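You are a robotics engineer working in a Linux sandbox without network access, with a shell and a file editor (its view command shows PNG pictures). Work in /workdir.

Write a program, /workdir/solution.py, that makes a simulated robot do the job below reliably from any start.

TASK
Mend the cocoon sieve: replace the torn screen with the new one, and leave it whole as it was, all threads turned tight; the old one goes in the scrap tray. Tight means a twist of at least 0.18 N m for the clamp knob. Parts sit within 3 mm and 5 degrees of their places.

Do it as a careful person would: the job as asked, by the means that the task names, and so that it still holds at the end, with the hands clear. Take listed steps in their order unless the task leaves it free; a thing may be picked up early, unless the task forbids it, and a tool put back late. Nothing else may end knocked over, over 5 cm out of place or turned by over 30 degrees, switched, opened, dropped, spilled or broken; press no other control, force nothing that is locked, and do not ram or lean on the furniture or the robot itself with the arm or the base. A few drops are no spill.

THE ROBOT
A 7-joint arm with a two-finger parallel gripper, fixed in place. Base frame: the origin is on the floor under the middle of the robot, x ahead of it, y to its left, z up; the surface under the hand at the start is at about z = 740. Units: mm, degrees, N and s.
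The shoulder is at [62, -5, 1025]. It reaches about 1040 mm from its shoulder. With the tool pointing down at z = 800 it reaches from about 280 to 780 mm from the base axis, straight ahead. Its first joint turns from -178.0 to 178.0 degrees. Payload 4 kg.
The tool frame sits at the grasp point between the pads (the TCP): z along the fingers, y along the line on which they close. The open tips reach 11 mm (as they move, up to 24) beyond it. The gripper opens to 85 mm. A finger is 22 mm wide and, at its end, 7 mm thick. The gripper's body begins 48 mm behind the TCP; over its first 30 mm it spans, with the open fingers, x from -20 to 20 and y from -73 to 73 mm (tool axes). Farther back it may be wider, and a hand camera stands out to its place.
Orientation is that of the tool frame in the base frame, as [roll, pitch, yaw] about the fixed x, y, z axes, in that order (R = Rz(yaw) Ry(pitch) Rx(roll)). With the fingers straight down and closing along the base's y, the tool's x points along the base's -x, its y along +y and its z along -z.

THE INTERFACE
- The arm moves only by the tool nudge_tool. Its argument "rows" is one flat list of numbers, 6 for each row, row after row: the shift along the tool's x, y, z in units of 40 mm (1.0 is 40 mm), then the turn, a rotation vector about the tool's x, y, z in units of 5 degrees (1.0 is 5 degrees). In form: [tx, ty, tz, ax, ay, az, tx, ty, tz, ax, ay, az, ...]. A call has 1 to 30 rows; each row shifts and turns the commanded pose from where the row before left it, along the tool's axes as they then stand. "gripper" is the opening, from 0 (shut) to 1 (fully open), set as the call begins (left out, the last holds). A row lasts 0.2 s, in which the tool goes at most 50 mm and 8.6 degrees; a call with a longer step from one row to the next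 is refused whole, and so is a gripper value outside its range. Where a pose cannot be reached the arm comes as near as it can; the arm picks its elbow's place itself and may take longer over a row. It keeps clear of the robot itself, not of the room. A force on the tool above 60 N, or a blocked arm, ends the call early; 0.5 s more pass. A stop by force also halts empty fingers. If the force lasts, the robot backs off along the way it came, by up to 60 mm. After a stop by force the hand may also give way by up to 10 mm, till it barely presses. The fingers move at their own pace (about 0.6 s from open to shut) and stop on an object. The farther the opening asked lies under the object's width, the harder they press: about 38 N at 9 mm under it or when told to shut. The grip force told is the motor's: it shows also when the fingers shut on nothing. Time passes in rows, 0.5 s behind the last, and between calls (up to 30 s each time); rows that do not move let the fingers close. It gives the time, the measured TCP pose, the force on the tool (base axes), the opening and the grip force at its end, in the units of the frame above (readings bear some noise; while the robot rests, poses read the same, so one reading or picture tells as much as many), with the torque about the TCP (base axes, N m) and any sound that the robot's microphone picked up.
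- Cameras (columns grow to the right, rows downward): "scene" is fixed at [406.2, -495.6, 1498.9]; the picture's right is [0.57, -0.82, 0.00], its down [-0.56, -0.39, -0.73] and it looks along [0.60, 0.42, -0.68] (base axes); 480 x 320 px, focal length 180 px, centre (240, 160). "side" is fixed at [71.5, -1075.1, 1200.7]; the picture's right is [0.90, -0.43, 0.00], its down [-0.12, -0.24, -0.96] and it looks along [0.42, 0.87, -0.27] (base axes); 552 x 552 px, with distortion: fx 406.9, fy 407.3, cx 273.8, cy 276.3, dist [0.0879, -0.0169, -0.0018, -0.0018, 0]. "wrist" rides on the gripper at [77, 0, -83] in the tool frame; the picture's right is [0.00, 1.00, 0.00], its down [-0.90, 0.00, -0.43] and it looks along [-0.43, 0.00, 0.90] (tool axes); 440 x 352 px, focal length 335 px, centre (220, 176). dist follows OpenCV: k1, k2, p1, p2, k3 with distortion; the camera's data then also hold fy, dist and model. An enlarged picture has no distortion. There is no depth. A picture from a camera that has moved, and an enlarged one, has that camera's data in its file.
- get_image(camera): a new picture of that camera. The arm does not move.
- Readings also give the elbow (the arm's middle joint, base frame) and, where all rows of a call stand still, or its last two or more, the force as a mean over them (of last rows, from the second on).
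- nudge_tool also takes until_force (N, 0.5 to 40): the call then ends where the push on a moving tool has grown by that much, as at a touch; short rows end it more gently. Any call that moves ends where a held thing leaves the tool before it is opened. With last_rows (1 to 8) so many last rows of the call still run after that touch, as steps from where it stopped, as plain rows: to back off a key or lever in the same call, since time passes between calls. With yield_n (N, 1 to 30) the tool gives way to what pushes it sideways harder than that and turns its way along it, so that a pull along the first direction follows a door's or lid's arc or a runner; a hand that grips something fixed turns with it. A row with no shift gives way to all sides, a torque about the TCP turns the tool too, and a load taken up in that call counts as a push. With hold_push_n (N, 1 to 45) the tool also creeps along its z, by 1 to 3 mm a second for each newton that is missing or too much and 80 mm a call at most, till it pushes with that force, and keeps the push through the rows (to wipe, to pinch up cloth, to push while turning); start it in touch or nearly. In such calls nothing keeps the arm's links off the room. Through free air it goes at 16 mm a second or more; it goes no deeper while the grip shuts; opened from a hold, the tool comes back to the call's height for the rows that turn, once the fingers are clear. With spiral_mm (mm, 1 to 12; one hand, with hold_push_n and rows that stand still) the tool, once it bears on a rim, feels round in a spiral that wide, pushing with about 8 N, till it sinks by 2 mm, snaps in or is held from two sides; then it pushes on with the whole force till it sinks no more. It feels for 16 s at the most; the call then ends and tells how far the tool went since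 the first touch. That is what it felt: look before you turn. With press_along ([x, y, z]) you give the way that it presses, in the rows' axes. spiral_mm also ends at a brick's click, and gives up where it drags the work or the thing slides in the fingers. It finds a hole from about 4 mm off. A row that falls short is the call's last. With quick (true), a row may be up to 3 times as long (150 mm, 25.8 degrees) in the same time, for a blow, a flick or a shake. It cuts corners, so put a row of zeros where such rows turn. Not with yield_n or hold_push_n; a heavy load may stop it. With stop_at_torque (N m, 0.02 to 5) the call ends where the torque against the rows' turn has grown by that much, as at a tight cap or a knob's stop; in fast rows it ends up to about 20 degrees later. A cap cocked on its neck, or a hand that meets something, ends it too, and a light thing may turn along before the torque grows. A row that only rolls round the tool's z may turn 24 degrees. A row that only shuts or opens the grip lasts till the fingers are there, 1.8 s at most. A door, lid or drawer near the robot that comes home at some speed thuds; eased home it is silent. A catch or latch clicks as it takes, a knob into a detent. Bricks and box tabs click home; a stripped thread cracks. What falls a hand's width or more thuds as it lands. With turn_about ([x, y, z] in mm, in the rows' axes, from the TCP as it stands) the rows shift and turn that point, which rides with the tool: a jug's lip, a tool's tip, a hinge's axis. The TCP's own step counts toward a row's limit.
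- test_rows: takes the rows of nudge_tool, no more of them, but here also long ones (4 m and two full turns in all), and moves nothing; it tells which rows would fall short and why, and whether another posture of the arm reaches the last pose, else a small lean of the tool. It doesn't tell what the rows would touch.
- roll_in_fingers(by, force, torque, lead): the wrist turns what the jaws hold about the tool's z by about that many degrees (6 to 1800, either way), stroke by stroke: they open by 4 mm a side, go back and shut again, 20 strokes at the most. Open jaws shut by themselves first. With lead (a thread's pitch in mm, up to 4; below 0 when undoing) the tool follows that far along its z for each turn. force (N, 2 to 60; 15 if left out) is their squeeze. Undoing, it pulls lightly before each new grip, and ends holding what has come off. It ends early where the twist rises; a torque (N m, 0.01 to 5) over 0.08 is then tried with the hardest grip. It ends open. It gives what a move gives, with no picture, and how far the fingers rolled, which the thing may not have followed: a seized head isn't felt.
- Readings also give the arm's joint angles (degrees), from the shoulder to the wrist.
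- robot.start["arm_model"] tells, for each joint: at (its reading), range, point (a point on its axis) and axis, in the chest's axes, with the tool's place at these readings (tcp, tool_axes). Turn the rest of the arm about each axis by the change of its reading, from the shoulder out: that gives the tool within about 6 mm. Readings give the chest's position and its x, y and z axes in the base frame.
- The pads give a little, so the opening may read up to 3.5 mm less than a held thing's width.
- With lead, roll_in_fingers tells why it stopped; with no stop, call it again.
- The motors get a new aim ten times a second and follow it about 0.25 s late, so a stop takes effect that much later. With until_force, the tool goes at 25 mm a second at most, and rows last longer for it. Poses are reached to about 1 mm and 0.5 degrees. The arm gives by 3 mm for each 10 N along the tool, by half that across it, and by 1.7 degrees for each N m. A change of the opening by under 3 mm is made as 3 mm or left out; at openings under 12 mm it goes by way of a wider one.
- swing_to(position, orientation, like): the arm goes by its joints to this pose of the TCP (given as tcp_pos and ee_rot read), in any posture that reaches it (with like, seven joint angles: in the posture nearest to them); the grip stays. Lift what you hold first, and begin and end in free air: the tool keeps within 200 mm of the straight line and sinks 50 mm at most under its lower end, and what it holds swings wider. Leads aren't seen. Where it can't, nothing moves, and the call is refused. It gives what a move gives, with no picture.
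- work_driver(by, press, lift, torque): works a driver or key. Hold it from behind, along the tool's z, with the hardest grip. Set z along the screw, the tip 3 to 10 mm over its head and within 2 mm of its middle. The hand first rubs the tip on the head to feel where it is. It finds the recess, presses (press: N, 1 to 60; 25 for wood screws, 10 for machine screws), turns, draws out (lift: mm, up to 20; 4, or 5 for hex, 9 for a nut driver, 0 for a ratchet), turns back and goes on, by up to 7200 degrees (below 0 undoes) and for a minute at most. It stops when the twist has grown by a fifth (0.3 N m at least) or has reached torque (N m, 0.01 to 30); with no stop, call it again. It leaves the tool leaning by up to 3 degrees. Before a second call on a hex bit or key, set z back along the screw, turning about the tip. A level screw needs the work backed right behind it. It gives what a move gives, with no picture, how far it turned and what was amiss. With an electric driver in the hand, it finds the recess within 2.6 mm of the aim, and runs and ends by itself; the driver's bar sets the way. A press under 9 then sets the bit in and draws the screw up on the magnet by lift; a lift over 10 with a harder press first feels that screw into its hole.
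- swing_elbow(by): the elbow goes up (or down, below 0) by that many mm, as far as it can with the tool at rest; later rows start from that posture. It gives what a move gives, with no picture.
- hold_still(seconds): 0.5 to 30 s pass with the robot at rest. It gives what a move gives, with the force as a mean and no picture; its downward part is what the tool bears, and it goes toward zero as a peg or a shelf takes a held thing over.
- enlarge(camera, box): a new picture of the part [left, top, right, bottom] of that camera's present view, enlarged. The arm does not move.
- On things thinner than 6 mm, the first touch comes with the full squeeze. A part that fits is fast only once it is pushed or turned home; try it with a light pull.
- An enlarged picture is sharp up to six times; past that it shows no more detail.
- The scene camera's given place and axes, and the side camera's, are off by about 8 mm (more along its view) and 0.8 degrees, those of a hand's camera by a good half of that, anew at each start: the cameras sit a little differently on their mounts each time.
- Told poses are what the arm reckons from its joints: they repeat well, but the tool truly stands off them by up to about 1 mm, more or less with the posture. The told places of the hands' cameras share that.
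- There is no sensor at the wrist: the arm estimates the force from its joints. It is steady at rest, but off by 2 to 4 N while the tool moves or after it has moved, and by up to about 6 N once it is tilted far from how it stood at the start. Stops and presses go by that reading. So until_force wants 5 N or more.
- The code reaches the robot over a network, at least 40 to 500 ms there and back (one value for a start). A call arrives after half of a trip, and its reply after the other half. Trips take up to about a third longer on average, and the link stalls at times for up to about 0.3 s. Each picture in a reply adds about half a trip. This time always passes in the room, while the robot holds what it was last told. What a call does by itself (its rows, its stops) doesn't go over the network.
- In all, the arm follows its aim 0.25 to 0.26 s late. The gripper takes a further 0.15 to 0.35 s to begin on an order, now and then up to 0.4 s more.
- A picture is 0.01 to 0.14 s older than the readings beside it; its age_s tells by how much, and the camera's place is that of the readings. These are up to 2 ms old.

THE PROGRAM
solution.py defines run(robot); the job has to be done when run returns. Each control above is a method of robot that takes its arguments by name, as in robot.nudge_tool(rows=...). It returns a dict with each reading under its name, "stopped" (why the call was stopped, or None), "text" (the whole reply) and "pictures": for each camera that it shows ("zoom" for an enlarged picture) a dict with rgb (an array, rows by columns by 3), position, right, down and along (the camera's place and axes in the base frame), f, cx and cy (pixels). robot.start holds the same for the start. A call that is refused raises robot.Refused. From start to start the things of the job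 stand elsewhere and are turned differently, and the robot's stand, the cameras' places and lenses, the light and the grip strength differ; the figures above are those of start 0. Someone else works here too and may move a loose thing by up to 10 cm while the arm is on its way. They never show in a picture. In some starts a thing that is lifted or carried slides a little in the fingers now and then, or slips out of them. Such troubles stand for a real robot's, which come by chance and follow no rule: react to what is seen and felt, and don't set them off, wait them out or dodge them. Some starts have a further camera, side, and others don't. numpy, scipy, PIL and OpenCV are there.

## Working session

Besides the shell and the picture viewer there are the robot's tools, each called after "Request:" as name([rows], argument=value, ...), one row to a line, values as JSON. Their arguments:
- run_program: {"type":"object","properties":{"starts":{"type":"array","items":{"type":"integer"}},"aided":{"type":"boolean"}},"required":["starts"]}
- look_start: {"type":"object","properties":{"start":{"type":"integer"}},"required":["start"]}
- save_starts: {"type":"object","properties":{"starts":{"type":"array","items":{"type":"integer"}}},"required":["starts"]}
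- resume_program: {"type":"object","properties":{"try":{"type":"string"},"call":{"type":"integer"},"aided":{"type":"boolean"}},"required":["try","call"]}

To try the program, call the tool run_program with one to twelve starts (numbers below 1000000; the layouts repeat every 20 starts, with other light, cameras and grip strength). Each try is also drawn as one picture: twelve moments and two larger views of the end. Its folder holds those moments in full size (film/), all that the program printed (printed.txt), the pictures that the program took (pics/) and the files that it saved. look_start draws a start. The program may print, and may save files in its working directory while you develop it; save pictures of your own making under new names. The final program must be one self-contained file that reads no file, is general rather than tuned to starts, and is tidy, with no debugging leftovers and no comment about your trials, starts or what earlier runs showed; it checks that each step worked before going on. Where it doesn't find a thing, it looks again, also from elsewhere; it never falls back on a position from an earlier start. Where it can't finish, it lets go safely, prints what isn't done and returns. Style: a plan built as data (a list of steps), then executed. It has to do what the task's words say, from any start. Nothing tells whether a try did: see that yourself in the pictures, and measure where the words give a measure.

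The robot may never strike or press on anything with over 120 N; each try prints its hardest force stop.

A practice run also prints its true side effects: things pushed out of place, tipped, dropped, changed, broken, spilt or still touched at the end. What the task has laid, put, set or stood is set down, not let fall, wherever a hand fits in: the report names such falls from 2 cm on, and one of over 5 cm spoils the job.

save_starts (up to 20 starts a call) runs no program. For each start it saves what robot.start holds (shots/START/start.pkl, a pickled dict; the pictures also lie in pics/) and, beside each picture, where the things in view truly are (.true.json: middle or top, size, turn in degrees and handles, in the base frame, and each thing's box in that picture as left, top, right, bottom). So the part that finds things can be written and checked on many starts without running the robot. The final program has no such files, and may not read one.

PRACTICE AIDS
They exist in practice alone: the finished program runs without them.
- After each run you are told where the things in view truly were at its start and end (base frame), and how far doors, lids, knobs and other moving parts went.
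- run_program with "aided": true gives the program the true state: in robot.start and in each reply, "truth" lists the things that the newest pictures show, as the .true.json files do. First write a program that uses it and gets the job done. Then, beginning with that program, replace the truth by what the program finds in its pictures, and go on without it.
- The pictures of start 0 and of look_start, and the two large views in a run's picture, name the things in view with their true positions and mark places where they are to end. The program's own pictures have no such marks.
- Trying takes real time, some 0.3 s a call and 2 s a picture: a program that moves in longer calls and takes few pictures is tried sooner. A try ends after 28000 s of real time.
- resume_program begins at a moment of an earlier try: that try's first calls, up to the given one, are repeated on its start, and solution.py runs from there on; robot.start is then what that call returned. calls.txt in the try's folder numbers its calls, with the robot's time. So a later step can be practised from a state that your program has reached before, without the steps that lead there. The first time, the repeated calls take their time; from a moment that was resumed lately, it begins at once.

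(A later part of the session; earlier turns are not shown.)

```bash
cd /workdir && python3 dev/build.py --final && cp solution.py final_c.py && cp -r src src_071 && awk 'length>120' solution.py | wc -l && python3 -m pyflakes solution.py 2>&1 | head; cat src/b_parts.py src/c_eye.py
```

```text
0
python3.13: No module named pyflakes
# ---------------------------------------------------------------- the parts

TABLE = 740.0
BODY_X, BODY_Y, WALL = 80.0, 55.0, 8.0      # half length, half width and wall of a screen
LUG_X, LUG_Y = 104.0, 14.0
STUD_X, HOLE_R = 93.0, 3.75
STUD_TOP, STUD_PIN = 138.0, 12.0            # heights count from the table; a stud ends in a thinner, threaded pin
PAN_TOP, PAN_WALL, PLATE_X, PLATE_Y = 44.0, 4.0, 107.0, 59.0
KNOB_R, KNOB_RIM = 14.0, 9.0                # radius and thickness of a knob's knurled disc
TRAY_X, TRAY_Y, TRAY_FLOOR = 135.0, 85.0, 4.0


def line(start, end, spacing=3.0):
    """Rows of x, y and the normal to the right of the way along a straight edge."""
    start, way = np.array(start, float), np.subtract(end, start)
    length = norm(way)
    along = np.linspace(1.5, length - 1.5, max(2, int(length / spacing)))[:, None]
    return np.c_[start + along * way / length, np.tile([way[1], -way[0]] / length, (len(along), 1))]


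def circle(x, radius, count, outward=1.0):
    angle = np.linspace(0, 2 * np.pi, count, endpoint=False)
    ray = np.c_[np.cos(angle), np.sin(angle)]
    return np.c_[radius * ray + [x, 0], outward * ray]


def both_ends(*edges):
    half = np.vstack(edges)
    return np.vstack([half, -half])


def box_edges(x, y, corner):
    return both_ends(line((x, corner - y), (x, y - corner)), line((x - corner, y), (corner - x, y)))


def inner_edges(wall):
    x, y = BODY_X - wall, BODY_Y - wall
    return both_ends(line((-x, y), (x, y)), line((x, y), (x, -y), 2))


def ring_edges(corner=6.0):
    return np.vstack([inner_edges(WALL), both_ends(
        line((BODY_X - corner, BODY_Y), (corner - BODY_X, BODY_Y)),
        line((BODY_X, corner - BODY_Y), (BODY_X, -LUG_Y), 2), line((BODY_X, LUG_Y), (BODY_X, BODY_Y - corner), 2),
        line((BODY_X, -LUG_Y), (LUG_X, -LUG_Y), 2), line((LUG_X, LUG_Y), (BODY_X, LUG_Y), 2),
        line((LUG_X, -LUG_Y), (LUG_X, LUG_Y), 2), circle(STUD_X, HOLE_R, 12, -1.0))])


@dataclass(frozen=True, eq=False)
class Part:
    name: str
    height: float
    tint: Callable          # how much a colour is the part's own, with the table as (1, 1, 1)
    contrast: float         # the least by which its tint stands out from what is round it
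    edges: np.ndarray
    boxes: list             # what it fills: half lengths, half widths and the heights of their tops
    least_score: float = 0.5    # the share of its outline that has to show in a look over the table
    tolerance: float = 1.0      # pixels by which an edge may be off in a close look

    @cached_property
    def half(self):
        return tuple(np.max(self.boxes, 0)[:2])


def ring(name, height, tint, contrast):
    return Part(name, height, tint, contrast, ring_edges(), [(BODY_X, BODY_Y, 0), (LUG_X, LUG_Y, 0)], 0.4)


def knob(name):
    knurl = circle(0, KNOB_R + 0.2, 48)
    return Part(name, 15.0, red, 0.2, knurl, [(KNOB_R, KNOB_R, 0)])


def red(r, g, b):
    return r - np.maximum(g, b)


def dark(r, g, b):
    return 1 - np.minimum((r + g + b) / 3, 1.1)


FRAME = ring("clamp frame", 16.0, lambda r, g, b: np.minimum(np.minimum(r, g), b), 0.12)
YELLOW = ring("yellow screen", 22.0, lambda r, g, b: np.minimum(r, g) - b, 0.15)
GREEN = ring("green screen", 22.0, lambda r, g, b: g - np.maximum(r, b), 0.1)
TORN = ring("torn screen", 22.0, lambda r, g, b: b - r, 0.1)
NEW = ring("new screen", 22.0, lambda r, g, b: b - r, 0.15)
KNOBS = knob("first clamp knob"), knob("second clamp knob")
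PAN = Part("sieve pan", PAN_TOP, lambda r, g, b: (r + g + b) / 3, 0.25, inner_edges(PAN_WALL), [(PLATE_X, PLATE_Y, 0)])
PLATE = Part("sieve pan", 4.0, dark, 0.15, box_edges(PLATE_X, PLATE_Y, 8), PAN.boxes, 0.6)
TRAY = Part("scrap tray", 35.0, dark, 0.2, box_edges(TRAY_X, TRAY_Y, 15), [(TRAY_X, TRAY_Y, 0)], tolerance=2.0)
KNOB_PAIR = Part("sieve", 15.0, red, 0.3, both_ends(circle(STUD_X, KNOB_R, 32)),
                 [(BODY_X, BODY_Y, 0), (PLATE_X, LUG_Y, 0), (PLATE_X, PLATE_Y, 1 - STUD_TOP)], 0.56)
SCREENS = TORN, GREEN, YELLOW, FRAME        # as they are stacked, from the pan up


def seat_height(part):
    """Height over the table of a part's top face in the finished sieve."""
    if part is PLATE:
        return part.height
    count = {PAN: 0, NEW: 1, TORN: 1, GREEN: 2, YELLOW: 3}.get(part, 4)
    return PAN_TOP + sum(one.height for one in SCREENS[:count]) + part.height * (part in (*KNOBS, KNOB_PAIR))


# ---------------------------------------------------------------- seeing

MOUNT = shift(77.0, 0.0, -82.6) @ turn("y", -25.5) @ turn("z", 90)     # the wrist camera, as designed
MOUNTS = [MOUNT @ shift(0, 0, depth) for depth in range(-25, 26, 5)]    # its place is least sure along its view


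def tip_reach(opening):
    """How far the finger tips stand beyond the TCP."""
    return np.interp(opening, [0, 25, 45, 65, 85], [24.0, 23.5, 21.5, 17.5, 11.0])


def camera_of(picture):
    """The pose that is told for a picture's camera."""
    pose = shift(*picture["position"])
    pose[:3, :3] = Rotation.from_matrix(np.c_[picture["right"], picture["down"], picture["along"]]).as_matrix()
    return pose


class View:
    """A picture of the wrist camera, with the pose of the tool that it was taken from."""

    def __init__(self, eye, picture, opening):
        self.eye, self.opening = eye, opening
        self.rgb = np.asarray(picture["rgb"], np.float32)
        self.focal, self.centre = picture["f"], np.array([picture["cx"], picture["cy"]]) - 0.5
        self.tool = camera_of(picture) @ inv(eye.told_mount)
        self.mask_fingers()

    def mask_fingers(self):
        self.open = np.ones(self.rgb.shape[:2], np.uint8)
        gap, tip = self.opening / 2 - 3, tip_reach(self.opening) + 4
        finger = np.array([(x, y, z) for x in (-15, 15) for y, z in
                           ((gap, tip), (gap + 14, tip), (gap + 28, -12), (gap, -30))])
        knuckle = np.array([(x, y, z) for x in (-20, 20) for y, z in
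                            ((gap, -15), (gap + 30, -15), (76, -48), (0, -48))])
        for side in (-1, 1):
            for piece in (finger, knuckle):
                self.cover(carry(self.tool, piece * [1, side, 1]))

    @property
    def camera(self):
        return self.tool @ self.eye.mount

    def project(self, points, camera=None):
        local = carry(inv(self.camera if camera is None else camera), points)
        return self.centre + self.focal * local[..., :2] / np.maximum(local[..., 2:], 5.0)

    def cover(self, corners):
        """Rule out what lies behind a convex body."""
        hull = cv2.convexHull(np.clip(self.project(corners), -2e4, 2e4).astype(np.int32))
        cv2.fillConvexPoly(self.open, hull, 0)

    def cover_part(self, part, pose):
        for x, y, _ in part.boxes:
            self.cover(carry(pose, grid([-x - 1, x + 1], [-y - 1, y + 1], [0, -part.height]).reshape(-1, 3)))

    def colours(self):
        return self.rgb / self.eye.table_colour

    def tint(self, part):
        return part.tint(*np.moveaxis(self.colours(), -1, 0)).astype(np.float32)

    def sample(self, image, pixels):
        """The image at these pixels, and which of them can be seen."""
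        pixels = np.clip(pixels, -1e4, 1e4).astype(np.float32)
        return (cv2.remap(image, pixels, None, cv2.INTER_LINEAR, borderMode=cv2.BORDER_REPLICATE),
                cv2.remap(self.open, pixels, None, cv2.INTER_NEAREST) > 0)


@dataclass
class Edges:
    """Points of a part's outline, and where a view shows them."""
    view: View
    points: np.ndarray
    pixels: np.ndarray
    normals: np.ndarray
    weights: np.ndarray     # how much each point says about the part's x and y
    sought: np.ndarray      # the same, summed over all points in view

    def misses(self, pose, camera=None):
        shown = self.view.project(carry(pose, self.points), camera)
        return np.sum((shown - self.pixels) * self.normals, 1)


def trace(view, image, pose, points, outward, span, least):
    """Seek the steepest fall of the image across each point's edge, within span pixels."""
    at = view.project(carry(pose, points))
    tangent = view.project(carry(pose, points + np.cross([0, 0, 1], outward))) - at
    tangent /= norm(tangent, axis=1, keepdims=True) + 1e-9
    normal = tangent[:, ::-1] * [1, -1]
    normal *= np.sign(np.sum(normal * (view.project(carry(pose, points + outward)) - at), 1))[:, None]
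    steps = np.arange(-np.ceil(span) - 1.5, np.ceil(span) + 1.6, 0.5)
    profile, seen = 0, True
    for aside in (-1, 0, 1):
        values, shown = view.sample(image, (at + aside * tangent)[:, None] + steps[:, None] * normal[:, None])
        profile, seen = profile + values / 3, seen & shown.all(1)
    fall, steps = profile[:, :-4] - profile[:, 4:], steps[2:-2]
    best = 1 + np.argmax((fall * (1 - 0.4 * (steps / (span + 0.5)) ** 2))[:, 1:-1], 1)
    before, peak, after = (fall[np.arange(len(best)), best + k] for k in (-1, 0, 1))
    offset = steps[best] + 0.25 * np.clip((after - before) / np.maximum(2 * peak - before - after, 1e-6), -1, 1)
    good = seen & (peak > least)
    weights = outward[:, :2] ** 2
    return Edges(view, points[good], (at + offset[:, None] * normal)[good], normal[good],
                 weights[good], weights[seen].sum(0))


def trace_part(view, part, pose, span):
    """Trace a part's top face, but for edges that a sliver of its side blurs, or else its silhouette."""
    points, outward = (np.pad(half, ((0, 0), (0, 1))) for half in np.hsplit(part.edges, 2))
    ray = carry(inv(pose), view.camera[:3, 3]) - points
    side = np.sum(ray * outward, 1) * part.height * view.focal / np.sum(ray * ray, 1)
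    image, clear = view.tint(part), side > min(span, 3) + 1
    if part in KNOBS:
        points[side > 0, 2] = -KNOB_RIM
        image, clear = image / (view.colours()[..., 0] + 0.1), np.isfinite(side)
    elif part is TRAY:
        points[side > 0, 2] = -part.height
        clear = np.isfinite(side)
    elif part is FRAME:         # the white frame does not stand out from the mesh within it
        clear |= (side < 0.5) & (np.sum(points * outward, 1) > 0)
    elif part is not PAN:       # the pan's rim stands out from its shaded walls alone
        clear |= side < 0.5
    return trace(view, image, pose, points[clear], outward[clear], span, 0.25 * part.contrast)


def softened(misses, scale=0.5):
    """Residuals whose squares sum to a loss that shrugs off outliers."""
    return np.sign(misses) * np.sqrt(np.log1p((misses / scale) ** 2))


class Eye:
    """Finds parts in wrist pictures. It keeps the camera's true mount apart from the one that the robot tells."""

    def __init__(self, tool, picture):
        self.mount = MOUNT
        self.told_mount = MOUNT @ shift(0, 0, (inv(tool @ MOUNT) @ camera_of(picture))[2, 3])
        self.table_colour = np.full(3, 150, np.float32)

    def plan_view(self, views, image_of, places, height):
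        """The pictures laid onto a level plane: the mean image at these places, and where it is known."""
        points = np.dstack([places, np.full(places.shape[:2], height)])
        total, weight = 0, 0
        for view in views:
            values, seen = view.sample(image_of(view), view.project(points))
            share = seen / np.sum((points - view.camera[:3, 3]) ** 2, -1) ** 3 * 1e16
            total, weight = total + np.atleast_3d(values) * share[..., None], weight + share
        return np.squeeze(total / np.maximum(weight, 1e-9)[..., None]), weight > 0

    def spot(self, part, views, height, places, yaws, penalty=0.0):
        """Search these places and yaws. Returns the best pose and the share of its outline that shows."""
        cell = places[1, 0, 0] - places[0, 0, 0]
        image, known = self.plan_view(views, lambda view: view.tint(part), places, height)
        image = cv2.GaussianBlur(image.astype(np.float32), (0, 0), 1.5 / cell)
        known = cv2.erode(known.astype(np.uint8), np.ones((5, 5), np.uint8))
        slope = [known * 6 / cell * one for one in np.gradient(image)]
        middle = int(norm(part.half) / cell) + 2
        best = -np.inf, None, 0.0
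        for yaw in yaws:
            axes = turn("z", yaw)[:2, :2]
            cells = tuple(np.round(part.edges[:, :2] @ axes.T / cell).astype(int).T + middle)
            score = 0
            for axis, normals in zip(axes.T, part.edges[:, 2:].T):
                outline = np.zeros((2 * middle + 1,) * 2, np.float32)
                np.add.at(outline, cells, -normals / abs(part.edges[:, 2:]).sum())
                step = np.clip((axis[0] * slope[0] + axis[1] * slope[1]) / part.contrast, -1, 1)
                score = score + cv2.filter2D(step.astype(np.float32), -1, outline, borderType=cv2.BORDER_CONSTANT)
            score = cv2.GaussianBlur(score, (0, 0), 0.7)
            merit = score - penalty
            if merit.max() > best[0]:
                at = np.unravel_index(merit.argmax(), merit.shape)
                best = merit[at], flat(*places[at], height, yaw), score[at]
        return best[1:]

    def fit(self, part, views, pose, give, spans=(7, 4, 2, 1.5)):
        """Refine a pose by the edges. give is how far it may be off in each of its six ways.

        Returns the pose and the share of the outline in view that agrees with it,
        lengthwise or across, whichever is less.
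        """
        change = np.zeros(6)
        for span in spans:
            found = [trace_part(view, part, pose @ nudged(change * give), span) for view in views]

            def residuals(trial):
                placed = pose @ nudged(trial * give)
                return np.concatenate([softened(edges.misses(placed), span / 3) for edges in found] + [trial])

            change = least_squares(residuals, change, x_scale=1 / np.maximum(give, 0.05), max_nfev=15).x
        pose = pose @ nudged(change * give)
        agreeing = sum(edges.weights[abs(edges.misses(pose)) < part.tolerance].sum(0) for edges in found)
        return pose, min(agreeing / np.maximum(sum(edges.sought for edges in found), len(part.edges) / 40))

    def calibrate(self, views, poses, height):
        """Work out the camera's true mount from views all round the clamp frame.

        poses holds the frame's pose as each view shows it alone. Returns its true pose.
        """
        give = np.r_[5, 5, 8, 0.5, 0.5, 0.5,                                    # the mount
                     20, 20, 0.3, 0, 0, 5,                                      # the frame
                     np.tile([0.3, 0.3, 0.3, 0.04, 0.04, 0.04], len(views))]    # the tool in each view
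        first = flat(*poses[0][:2, 3], height, yaw_of(poses[0]))
        found = [trace_part(view, FRAME, pose, 1.5) for view, pose in zip(views, poses)]

        def residuals(trial):
            mount, frame, *slack = map(nudged, (trial * give).reshape(-1, 6))
            return np.concatenate([
                softened(edges.misses(first @ frame, edges.view.tool @ play @ MOUNT @ mount), scale) * 0.6
                for edges, play in zip(found, slack)] + [trial])

        change = np.zeros(len(give))
        for scale in (30.0, 3.0, 0.5):
            change = least_squares(residuals, change, max_nfev=25).x
        mount, frame = (change * give).reshape(-1, 6)[:2]
        self.mount = MOUNT @ nudged(mount)
        return first @ nudged(frame)
```

Request:
run_program(starts=[132,133,134,135,137,139,140,141,143,147,153,171], aided=false)

```text
start 132: the program ran to its end; ended at 1602 s after 400 calls; force stops 0; side effects: none; picture: runs/072_start132/film.png
truly, at the start (base frame, mm): sieve pan middle [366.0, -66.0, 809.0], turned -129.0 degrees; new screen middle [706.0, -408.0, 751.0], turned -91.0 degrees; green screen middle [366.0, -66.0, 817.0], turned -129.0 degrees; yellow screen middle [366.0, -66.0, 839.0], turned -129.0 degrees; clamp frame middle [366.0, -66.0, 858.0], turned -129.0 degrees; clamp knob middle [424.0, 7.0, 873.0], turned -129.0 degrees; clamp knob middle [307.0, -138.0, 873.0], turned -129.0 degrees; torn screen middle [366.0, -66.0, 795.0], turned -129.0 degrees; scrap tray top [645.0, -67.0, 744.0], turned -64.0 degrees; scrap tray middle [645.0, -67.0, 757.0], turned -64.0 degrees
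truly, at the end (base frame, mm): sieve pan middle [365.0, -66.0, 809.0], turned -128.0 degrees; new screen middle [366.0, -66.0, 795.0], turned -128.0 degrees; green screen middle [366.0, -66.0, 817.0], turned -128.0 degrees; yellow screen middle [366.0, -65.0, 839.0], turned -128.0 degrees; clamp frame middle [365.0, -67.0, 858.0], turned -128.0 degrees; clamp knob middle [423.0, 8.0, 873.0], turned 114.0 degrees; clamp knob middle [308.0, -139.0, 873.0], turned 132.0 degrees; torn screen middle [646.0, -69.0, 755.0], turned 116.0 degrees; scrap tray top [645.0, -67.0, 744.0], turned -64.0 degrees
The sieve is mended.

start 133: the program ran to its end; ended at 1530 s after 427 calls; force stops 0; side effects: none; picture: runs/072_start133/film.png
truly, at the start (base frame, mm): sieve pan middle [339.0, 55.0, 809.0], turned -139.0 degrees; new screen middle [699.0, -376.0, 751.0], turned -93.0 degrees; green screen middle [339.0, 55.0, 817.0], turned -139.0 degrees; yellow screen middle [339.0, 55.0, 839.0], turned -139.0 degrees; clamp frame middle [339.0, 55.0, 858.0], turned -139.0 degrees; clamp knob middle [410.0, 116.0, 873.0], turned -139.0 degrees; clamp knob middle [269.0, -5.0, 873.0], turned -139.0 degrees; torn screen middle [339.0, 55.0, 795.0], turned -139.0 degrees; scrap tray top [614.0, -7.0, 744.0], turned -82.0 degrees
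truly, at the end (base frame, mm): sieve pan middle [340.0, 56.0, 809.0], turned -140.0 degrees; new screen middle [339.0, 56.0, 795.0], turned -140.0 degrees; green screen middle [340.0, 56.0, 817.0], turned -140.0 degrees; yellow screen middle [339.0, 55.0, 839.0], turned -140.0 degrees; clamp frame middle [339.0, 55.0, 858.0], turned -140.0 degrees; clamp knob middle [410.0, 116.0, 873.0], turned 152.0 degrees; clamp knob middle [269.0, -5.0, 873.0], turned -29.0 degrees; torn screen middle [613.0, -6.0, 755.0], turned 97.0 degrees; scrap tray top [614.0, -7.0, 744.0], turned -82.0 degrees
Trouble: the fingers met something on the way to the yellow screen.
The sieve is mended.

start 134: the program ran to its end; ended at 1675 s after 502 calls; force stops 0; side effects: none; picture: runs/072_start134/film.png
truly, at the start (base frame, mm): sieve pan middle [536.0, -262.0, 809.0], turned 152.0 degrees; new screen middle [644.0, -510.0, 751.0], turned -81.0 degrees; green screen middle [536.0, -262.0, 817.0], turned 152.0 degrees; yellow screen middle [536.0, -262.0, 839.0], turned 152.0 degrees; clamp frame middle [536.0, -262.0, 858.0], turned 152.0 degrees; clamp knob middle [618.0, -305.0, 873.0], turned 152.0 degrees; clamp knob middle [453.0, -219.0, 873.0], turned 152.0 degrees; torn screen middle [536.0, -262.0, 795.0], turned 152.0 degrees; scrap tray top [648.0, 35.0, 744.0], turned -84.0 degrees
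truly, at the end (base frame, mm): sieve pan middle [536.0, -262.0, 809.0], turned 152.0 degrees; new screen middle [536.0, -263.0, 795.0], turned 153.0 degrees; green screen middle [535.0, -263.0, 817.0], turned 153.0 degrees; yellow screen middle [536.0, -262.0, 839.0], turned 152.0 degrees; clamp frame middle [536.0, -262.0, 858.0], turned 153.0 degrees; clamp knob middle [618.0, -305.0, 873.0], turned -32.0 degrees; clamp knob middle [453.0, -219.0, 873.0], turned -86.0 degrees; torn screen middle [648.0, 33.0, 755.0], turned 96.0 degrees; scrap tray top [648.0, 35.0, 744.0], turned -84.0 degrees; scrap tray middle [648.0, 35.0, 757.0], turned -84.0 degrees
Trouble: the yellow screen does not lift.
Trouble: the green screen does not lift.
Trouble: the green screen has slid in the fingers.
The sieve is mended.

start 135: the program ran to its end; ended at 1770 s after 490 calls; force stops 0; side effects: none; picture: runs/072_start135/film.png
truly, at the start (base frame, mm): sieve pan middle [646.0, -199.0, 809.0], turned 173.0 degrees; new screen middle [728.0, -447.0, 751.0], turned -94.0 degrees; green screen middle [646.0, -199.0, 817.0], turned 173.0 degrees; yellow screen middle [646.0, -199.0, 839.0], turned 173.0 degrees; clamp frame middle [646.0, -199.0, 858.0], turned 173.0 degrees; clamp knob middle [738.0, -210.0, 873.0], turned 173.0 degrees; clamp knob middle [553.0, -188.0, 873.0], turned 173.0 degrees; torn screen middle [646.0, -199.0, 795.0], turned 173.0 degrees; scrap tray top [697.0, 100.0, 744.0], turned -91.0 degrees
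truly, at the end (base frame, mm): sieve pan middle [646.0, -200.0, 809.0], turned 172.0 degrees; new screen middle [646.0, -200.0, 795.0], turned 172.0 degrees; green screen middle [647.0, -200.0, 817.0], turned 172.0 degrees; yellow screen middle [646.0, -199.0, 839.0], turned 172.0 degrees; clamp frame middle [645.0, -199.0, 858.0], turned 172.0 degrees; clamp knob middle [738.0, -212.0, 873.0], turned 91.0 degrees; clamp knob middle [554.0, -187.0, 873.0], turned -74.0 degrees; torn screen middle [698.0, 100.0, 755.0], turned -92.0 degrees; scrap tray top [697.0, 100.0, 744.0], turned -91.0 degrees; scrap tray middle [697.0, 100.0, 757.0], turned -91.0 degrees; aerator leaflet middle [939.0, 35.0, 873.0], turned -90.0 degrees
The sieve is mended.

start 137: the program ran to its end; ended at 1658 s after 449 calls; force stops 0; side effects: none; picture: runs/072_start137/film.png
truly, at the start (base frame, mm): sieve pan middle [549.0, -152.0, 809.0], turned -169.0 degrees; new screen middle [741.0, -402.0, 751.0], turned -96.0 degrees; green screen middle [549.0, -152.0, 817.0], turned -169.0 degrees; yellow screen middle [549.0, -152.0, 839.0], turned -169.0 degrees; clamp frame middle [549.0, -152.0, 858.0], turned -169.0 degrees; clamp knob middle [640.0, -135.0, 873.0], turned -169.0 degrees; clamp knob middle [457.0, -169.0, 873.0], turned -169.0 degrees; torn screen middle [549.0, -152.0, 795.0], turned -169.0 degrees; scrap tray top [695.0, 110.0, 744.0], turned -72.0 degrees; scrap tray middle [695.0, 110.0, 757.0], turned -72.0 degrees
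truly, at the end (base frame, mm): sieve pan middle [550.0, -151.0, 809.0], turned -169.0 degrees; new screen middle [550.0, -152.0, 795.0], turned -169.0 degrees; green screen middle [550.0, -152.0, 817.0], turned -169.0 degrees; yellow screen middle [550.0, -152.0, 839.0], turned -169.0 degrees; clamp frame middle [549.0, -152.0, 858.0], turned -169.0 degrees; clamp knob middle [641.0, -134.0, 873.0], turned 9.0 degrees; clamp knob middle [458.0, -169.0, 873.0], turned -40.0 degrees; torn screen middle [697.0, 109.0, 755.0], turned -72.0 degrees; scrap tray middle [695.0, 110.0, 757.0], turned -72.0 degrees
Trouble: the green screen does not lift.
The sieve is mended.

start 139: the program ran to its end; ended at 1551 s after 439 calls; force stops 0; side effects: none; picture: runs/072_start139/film.png
truly, at the start (base frame, mm): sieve pan middle [442.0, -45.0, 809.0], turned -134.0 degrees; new screen middle [791.0, -476.0, 751.0], turned -94.0 degrees; green screen middle [442.0, -45.0, 817.0], turned -134.0 degrees; yellow screen middle [442.0, -45.0, 839.0], turned -134.0 degrees; clamp frame middle [442.0, -45.0, 858.0], turned -134.0 degrees; clamp knob middle [506.0, 22.0, 873.0], turned -134.0 degrees; clamp knob middle [378.0, -113.0, 873.0], turned -134.0 degrees; torn screen middle [442.0, -45.0, 795.0], turned -134.0 degrees; scrap tray top [718.0, 50.0, 744.0], turned -98.0 degrees; scrap tray middle [718.0, 50.0, 757.0], turned -98.0 degrees
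truly, at the end (base frame, mm): sieve pan middle [443.0, -46.0, 809.0], turned -133.0 degrees; new screen middle [443.0, -47.0, 795.0], turned -133.0 degrees; green screen middle [442.0, -47.0, 817.0], turned -133.0 degrees; yellow screen middle [443.0, -45.0, 839.0], turned -133.0 degrees; clamp frame middle [441.0, -46.0, 858.0], turned -133.0 degrees; clamp knob middle [506.0, 22.0, 873.0], turned -96.0 degrees; clamp knob middle [379.0, -114.0, 873.0], turned 179.0 degrees; torn screen middle [718.0, 49.0, 755.0], turned -98.0 degrees; scrap tray top [718.0, 50.0, 744.0], turned -98.0 degrees
The sieve is mended.

start 140: the program ran to its end; ended at 1647 s after 434 calls; force stops 0; side effects: none; picture: runs/072_start140/film.png
truly, at the start (base frame, mm): sieve pan middle [373.0, 46.0, 809.0], turned -151.0 degrees; new screen middle [642.0, -361.0, 751.0], turned -86.0 degrees; green screen middle [373.0, 46.0, 817.0], turned -151.0 degrees; yellow screen middle [373.0, 46.0, 839.0], turned -151.0 degrees; clamp frame middle [373.0, 46.0, 858.0], turned -151.0 degrees; clamp knob middle [454.0, 92.0, 873.0], turned -151.0 degrees; clamp knob middle [292.0, 1.0, 873.0], turned -151.0 degrees; torn screen middle [373.0, 46.0, 795.0], turned -151.0 degrees; scrap tray top [626.0, 6.0, 744.0], turned -99.0 degrees; small clay pot middle [785.0, 330.0, 768.0], turned -90.0 degrees
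truly, at the end (base frame, mm): sieve pan middle [374.0, 46.0, 809.0], turned -151.0 degrees; new screen middle [374.0, 46.0, 795.0], turned -151.0 degrees; green screen middle [375.0, 46.0, 817.0], turned -151.0 degrees; yellow screen middle [374.0, 46.0, 839.0], turned -151.0 degrees; clamp frame middle [374.0, 45.0, 858.0], turned -151.0 degrees; clamp knob middle [455.0, 91.0, 873.0], turned -25.0 degrees; clamp knob middle [293.0, 0.0, 873.0], turned -121.0 degrees; torn screen middle [626.0, 6.0, 755.0], turned -99.0 degrees; scrap tray top [626.0, 6.0, 744.0], turned -99.0 degrees; scrap tray middle [626.0, 6.0, 757.0], turned -99.0 degrees
Trouble: the second clamp knob does not go onto its stud.
The sieve is mended.

start 141: the program ran to its end; ended at 1617 s after 441 calls; force stops 0; side effects: none; picture: runs/072_start141/film.png
truly, at the start (base frame, mm): sieve pan middle [663.0, -157.0, 809.0], turned 173.0 degrees; new screen middle [738.0, -347.0, 751.0], turned -85.0 degrees; green screen middle [663.0, -157.0, 817.0], turned 173.0 degrees; yellow screen middle [663.0, -157.0, 839.0], turned 173.0 degrees; clamp frame middle [663.0, -157.0, 858.0], turned 173.0 degrees; clamp knob middle [755.0, -169.0, 873.0], turned 173.0 degrees; clamp knob middle [570.0, -145.0, 873.0], turned 173.0 degrees; torn screen middle [663.0, -157.0, 795.0], turned 173.0 degrees; scrap tray top [715.0, 128.0, 744.0], turned -85.0 degrees
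truly, at the end (base frame, mm): sieve pan middle [663.0, -157.0, 809.0], turned 173.0 degrees; new screen middle [663.0, -157.0, 795.0], turned 173.0 degrees; green screen middle [663.0, -157.0, 817.0], turned 173.0 degrees; yellow screen middle [664.0, -158.0, 839.0], turned 173.0 degrees; clamp frame middle [662.0, -157.0, 858.0], turned 173.0 degrees; clamp knob middle [755.0, -169.0, 873.0], turned -52.0 degrees; clamp knob middle [571.0, -146.0, 873.0], turned -53.0 degrees; torn screen middle [716.0, 127.0, 755.0], turned -85.0 degrees; scrap tray top [715.0, 128.0, 744.0], turned -85.0 degrees; scrap tray middle [715.0, 128.0, 757.0], turned -85.0 degrees
The sieve is mended.

start 143: the program ran to its end; ended at 1661 s after 489 calls; force stops 0; side effects: none; picture: runs/072_start143/film.png
truly, at the start (base frame, mm): sieve pan middle [464.0, -23.0, 809.0], turned -177.0 degrees; new screen middle [698.0, -537.0, 751.0], turned -90.0 degrees; green screen middle [464.0, -23.0, 817.0], turned -177.0 degrees; yellow screen middle [464.0, -23.0, 839.0], turned -177.0 degrees; clamp frame middle [464.0, -23.0, 858.0], turned -177.0 degrees; clamp knob middle [557.0, -18.0, 873.0], turned -177.0 degrees; clamp knob middle [371.0, -27.0, 873.0], turned -177.0 degrees; torn screen middle [464.0, -23.0, 795.0], turned -177.0 degrees; scrap tray top [710.0, -5.0, 744.0], turned -86.0 degrees
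truly, at the end (base frame, mm): sieve pan middle [464.0, -23.0, 809.0], turned -178.0 degrees; new screen middle [463.0, -23.0, 795.0], turned -178.0 degrees; green screen middle [464.0, -23.0, 817.0], turned -177.0 degrees; yellow screen middle [464.0, -23.0, 839.0], turned -177.0 degrees; clamp frame middle [463.0, -23.0, 858.0], turned -177.0 degrees; clamp knob middle [556.0, -19.0, 873.0], turned 178.0 degrees; clamp knob middle [371.0, -27.0, 873.0], turned -106.0 degrees; torn screen middle [710.0, -5.0, 755.0], turned -86.0 degrees; scrap tray top [710.0, -5.0, 744.0], turned -86.0 degrees; scrap tray middle [710.0, -5.0, 757.0], turned -86.0 degrees
Trouble: the yellow screen does not lift.
Trouble: the fingers missed the second clamp knob.
The sieve is mended.

start 147: the program ran to its end; ended at 1554 s after 430 calls; force stops 0; side effects: none; picture: runs/072_start147/film.png
truly, at the start (base frame, mm): sieve pan middle [563.0, 51.0, 809.0], turned -171.0 degrees; new screen middle [814.0, -463.0, 751.0], turned -97.0 degrees; green screen middle [563.0, 51.0, 817.0], turned -171.0 degrees; yellow screen middle [563.0, 51.0, 839.0], turned -171.0 degrees; clamp frame middle [563.0, 51.0, 858.0], turned -171.0 degrees; clamp knob middle [655.0, 66.0, 873.0], turned -171.0 degrees; clamp knob middle [471.0, 37.0, 873.0], turned -171.0 degrees; torn screen middle [563.0, 51.0, 795.0], turned -171.0 degrees; scrap tray top [800.0, 102.0, 744.0], turned -86.0 degrees
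truly, at the end (base frame, mm): sieve pan middle [563.0, 51.0, 809.0], turned -171.0 degrees; new screen middle [563.0, 52.0, 795.0], turned -171.0 degrees; green screen middle [563.0, 51.0, 817.0], turned -171.0 degrees; yellow screen middle [564.0, 52.0, 839.0], turned -171.0 degrees; clamp frame middle [562.0, 51.0, 858.0], turned -171.0 degrees; clamp knob middle [655.0, 66.0, 873.0], turned 149.0 degrees; clamp knob middle [472.0, 37.0, 873.0], turned -29.0 degrees; torn screen middle [800.0, 104.0, 755.0], turned -86.0 degrees; scrap tray top [800.0, 102.0, 744.0], turned -86.0 degrees; scrap tray middle [800.0, 102.0, 757.0], turned -86.0 degrees
Trouble: the torn screen does not lift.
The sieve is mended.

start 153: the program ran to its end; ended at 1590 s after 445 calls; force stops 0; side effects: none; picture: runs/072_start153/film.png
truly, at the start (base frame, mm): sieve pan middle [339.0, 55.0, 809.0], turned -139.0 degrees; new screen middle [699.0, -376.0, 751.0], turned -93.0 degrees; green screen middle [339.0, 55.0, 817.0], turned -139.0 degrees; yellow screen middle [339.0, 55.0, 839.0], turned -139.0 degrees; clamp frame middle [339.0, 55.0, 858.0], turned -139.0 degrees; clamp knob middle [410.0, 116.0, 873.0], turned -139.0 degrees; clamp knob middle [269.0, -5.0, 873.0], turned -139.0 degrees; torn screen middle [339.0, 55.0, 795.0], turned -139.0 degrees; scrap tray top [614.0, -7.0, 744.0], turned -82.0 degrees; scrap tray middle [614.0, -7.0, 757.0], turned -82.0 degrees
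truly, at the end (base frame, mm): sieve pan middle [340.0, 57.0, 809.0], turned -140.0 degrees; new screen middle [339.0, 57.0, 795.0], turned -139.0 degrees; green screen middle [340.0, 57.0, 817.0], turned -140.0 degrees; yellow screen middle [339.0, 57.0, 839.0], turned -139.0 degrees; clamp frame middle [339.0, 56.0, 858.0], turned -140.0 degrees; clamp knob middle [410.0, 117.0, 873.0], turned 145.0 degrees; clamp knob middle [269.0, -4.0, 873.0], turned -42.0 degrees; torn screen middle [615.0, -6.0, 755.0], turned 98.0 degrees; scrap tray top [614.0, -7.0, 744.0], turned -82.0 degrees
Trouble: the fingers missed the second clamp knob.
The sieve is mended.

start 171: the program ran to its end; ended at 1703 s after 478 calls; force stops 0; side effects: none; picture: runs/072_start171/film.png
truly, at the start (base frame, mm): sieve pan middle [690.0, -298.0, 809.0], turned 177.0 degrees; new screen middle [846.0, -588.0, 751.0], turned -98.0 degrees; green screen middle [690.0, -298.0, 817.0], turned 177.0 degrees; yellow screen middle [690.0, -298.0, 839.0], turned 177.0 degrees; clamp frame middle [690.0, -298.0, 858.0], turned 177.0 degrees; clamp knob middle [783.0, -303.0, 873.0], turned 177.0 degrees; clamp knob middle [597.0, -292.0, 873.0], turned 177.0 degrees; torn screen middle [690.0, -298.0, 795.0], turned 177.0 degrees; scrap tray top [740.0, -1.0, 744.0], turned -111.0 degrees; scrap tray middle [740.0, -1.0, 757.0], turned -111.0 degrees
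truly, at the end (base frame, mm): sieve pan middle [692.0, -298.0, 809.0], turned 176.0 degrees; new screen middle [692.0, -299.0, 795.0], turned 176.0 degrees; green screen middle [692.0, -299.0, 817.0], turned 176.0 degrees; yellow screen middle [692.0, -298.0, 839.0], turned 176.0 degrees; clamp frame middle [691.0, -298.0, 858.0], turned 176.0 degrees; clamp knob middle [784.0, -305.0, 873.0], turned -59.0 degrees; clamp knob middle [599.0, -292.0, 873.0], turned -45.0 degrees; torn screen middle [741.0, -1.0, 755.0], turned -110.0 degrees; scrap tray top [740.0, -1.0, 744.0], turned -111.0 degrees; scrap tray middle [740.0, -1.0, 757.0], turned -111.0 degrees
Trouble: the green screen has slid in the fingers.
The sieve is mended.
```

View /workdir/runs/072_start153/film.png

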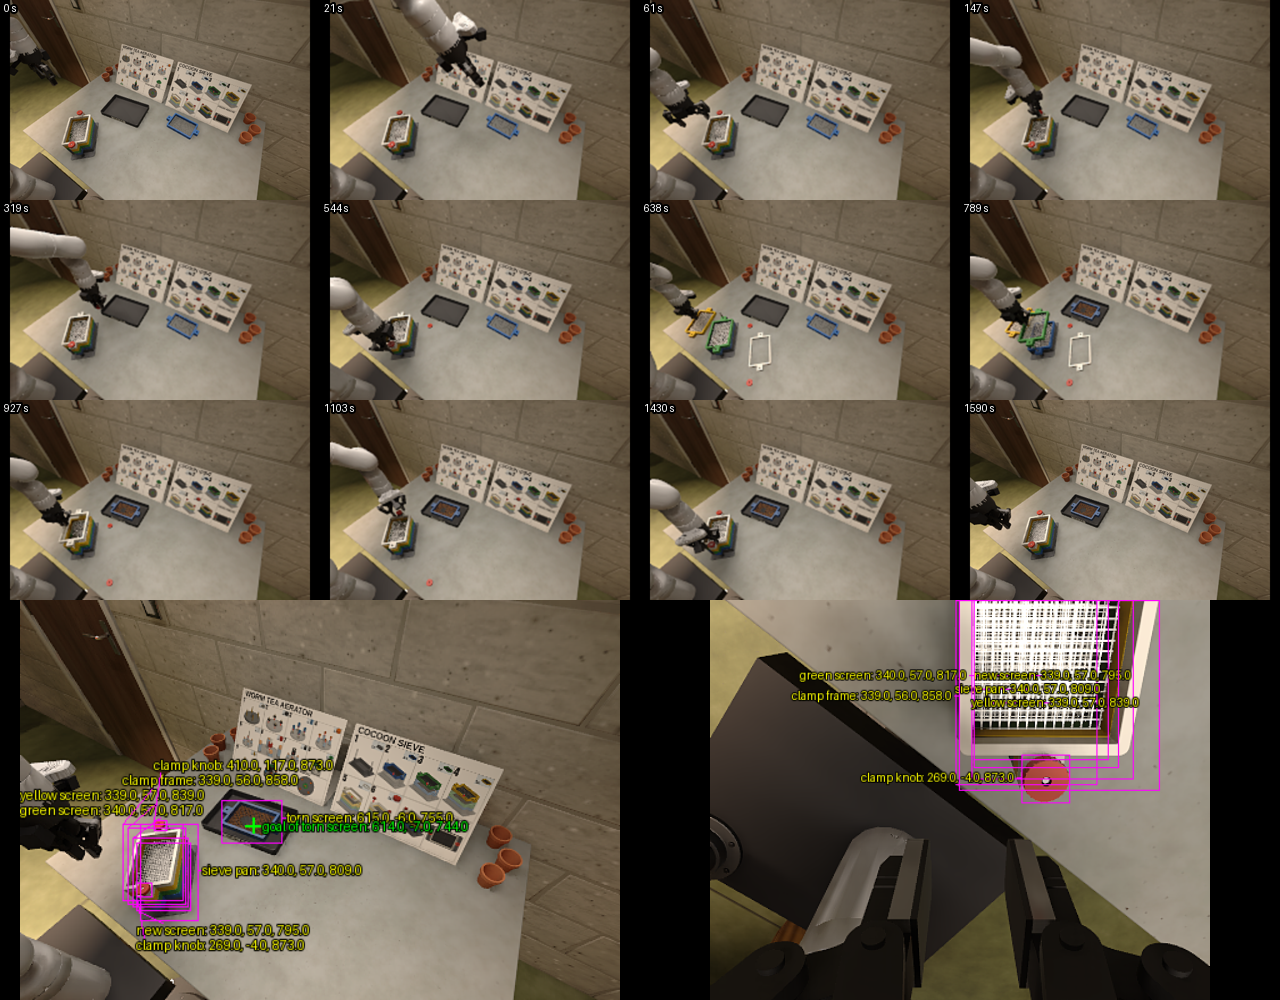

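```bash
cd /workdir && cmp solution.py final_c.py && echo same; ls runs/072_start153 | head
```

```text
same
calls.txt
film
film.png
pics
printed.txt
solution.py
```

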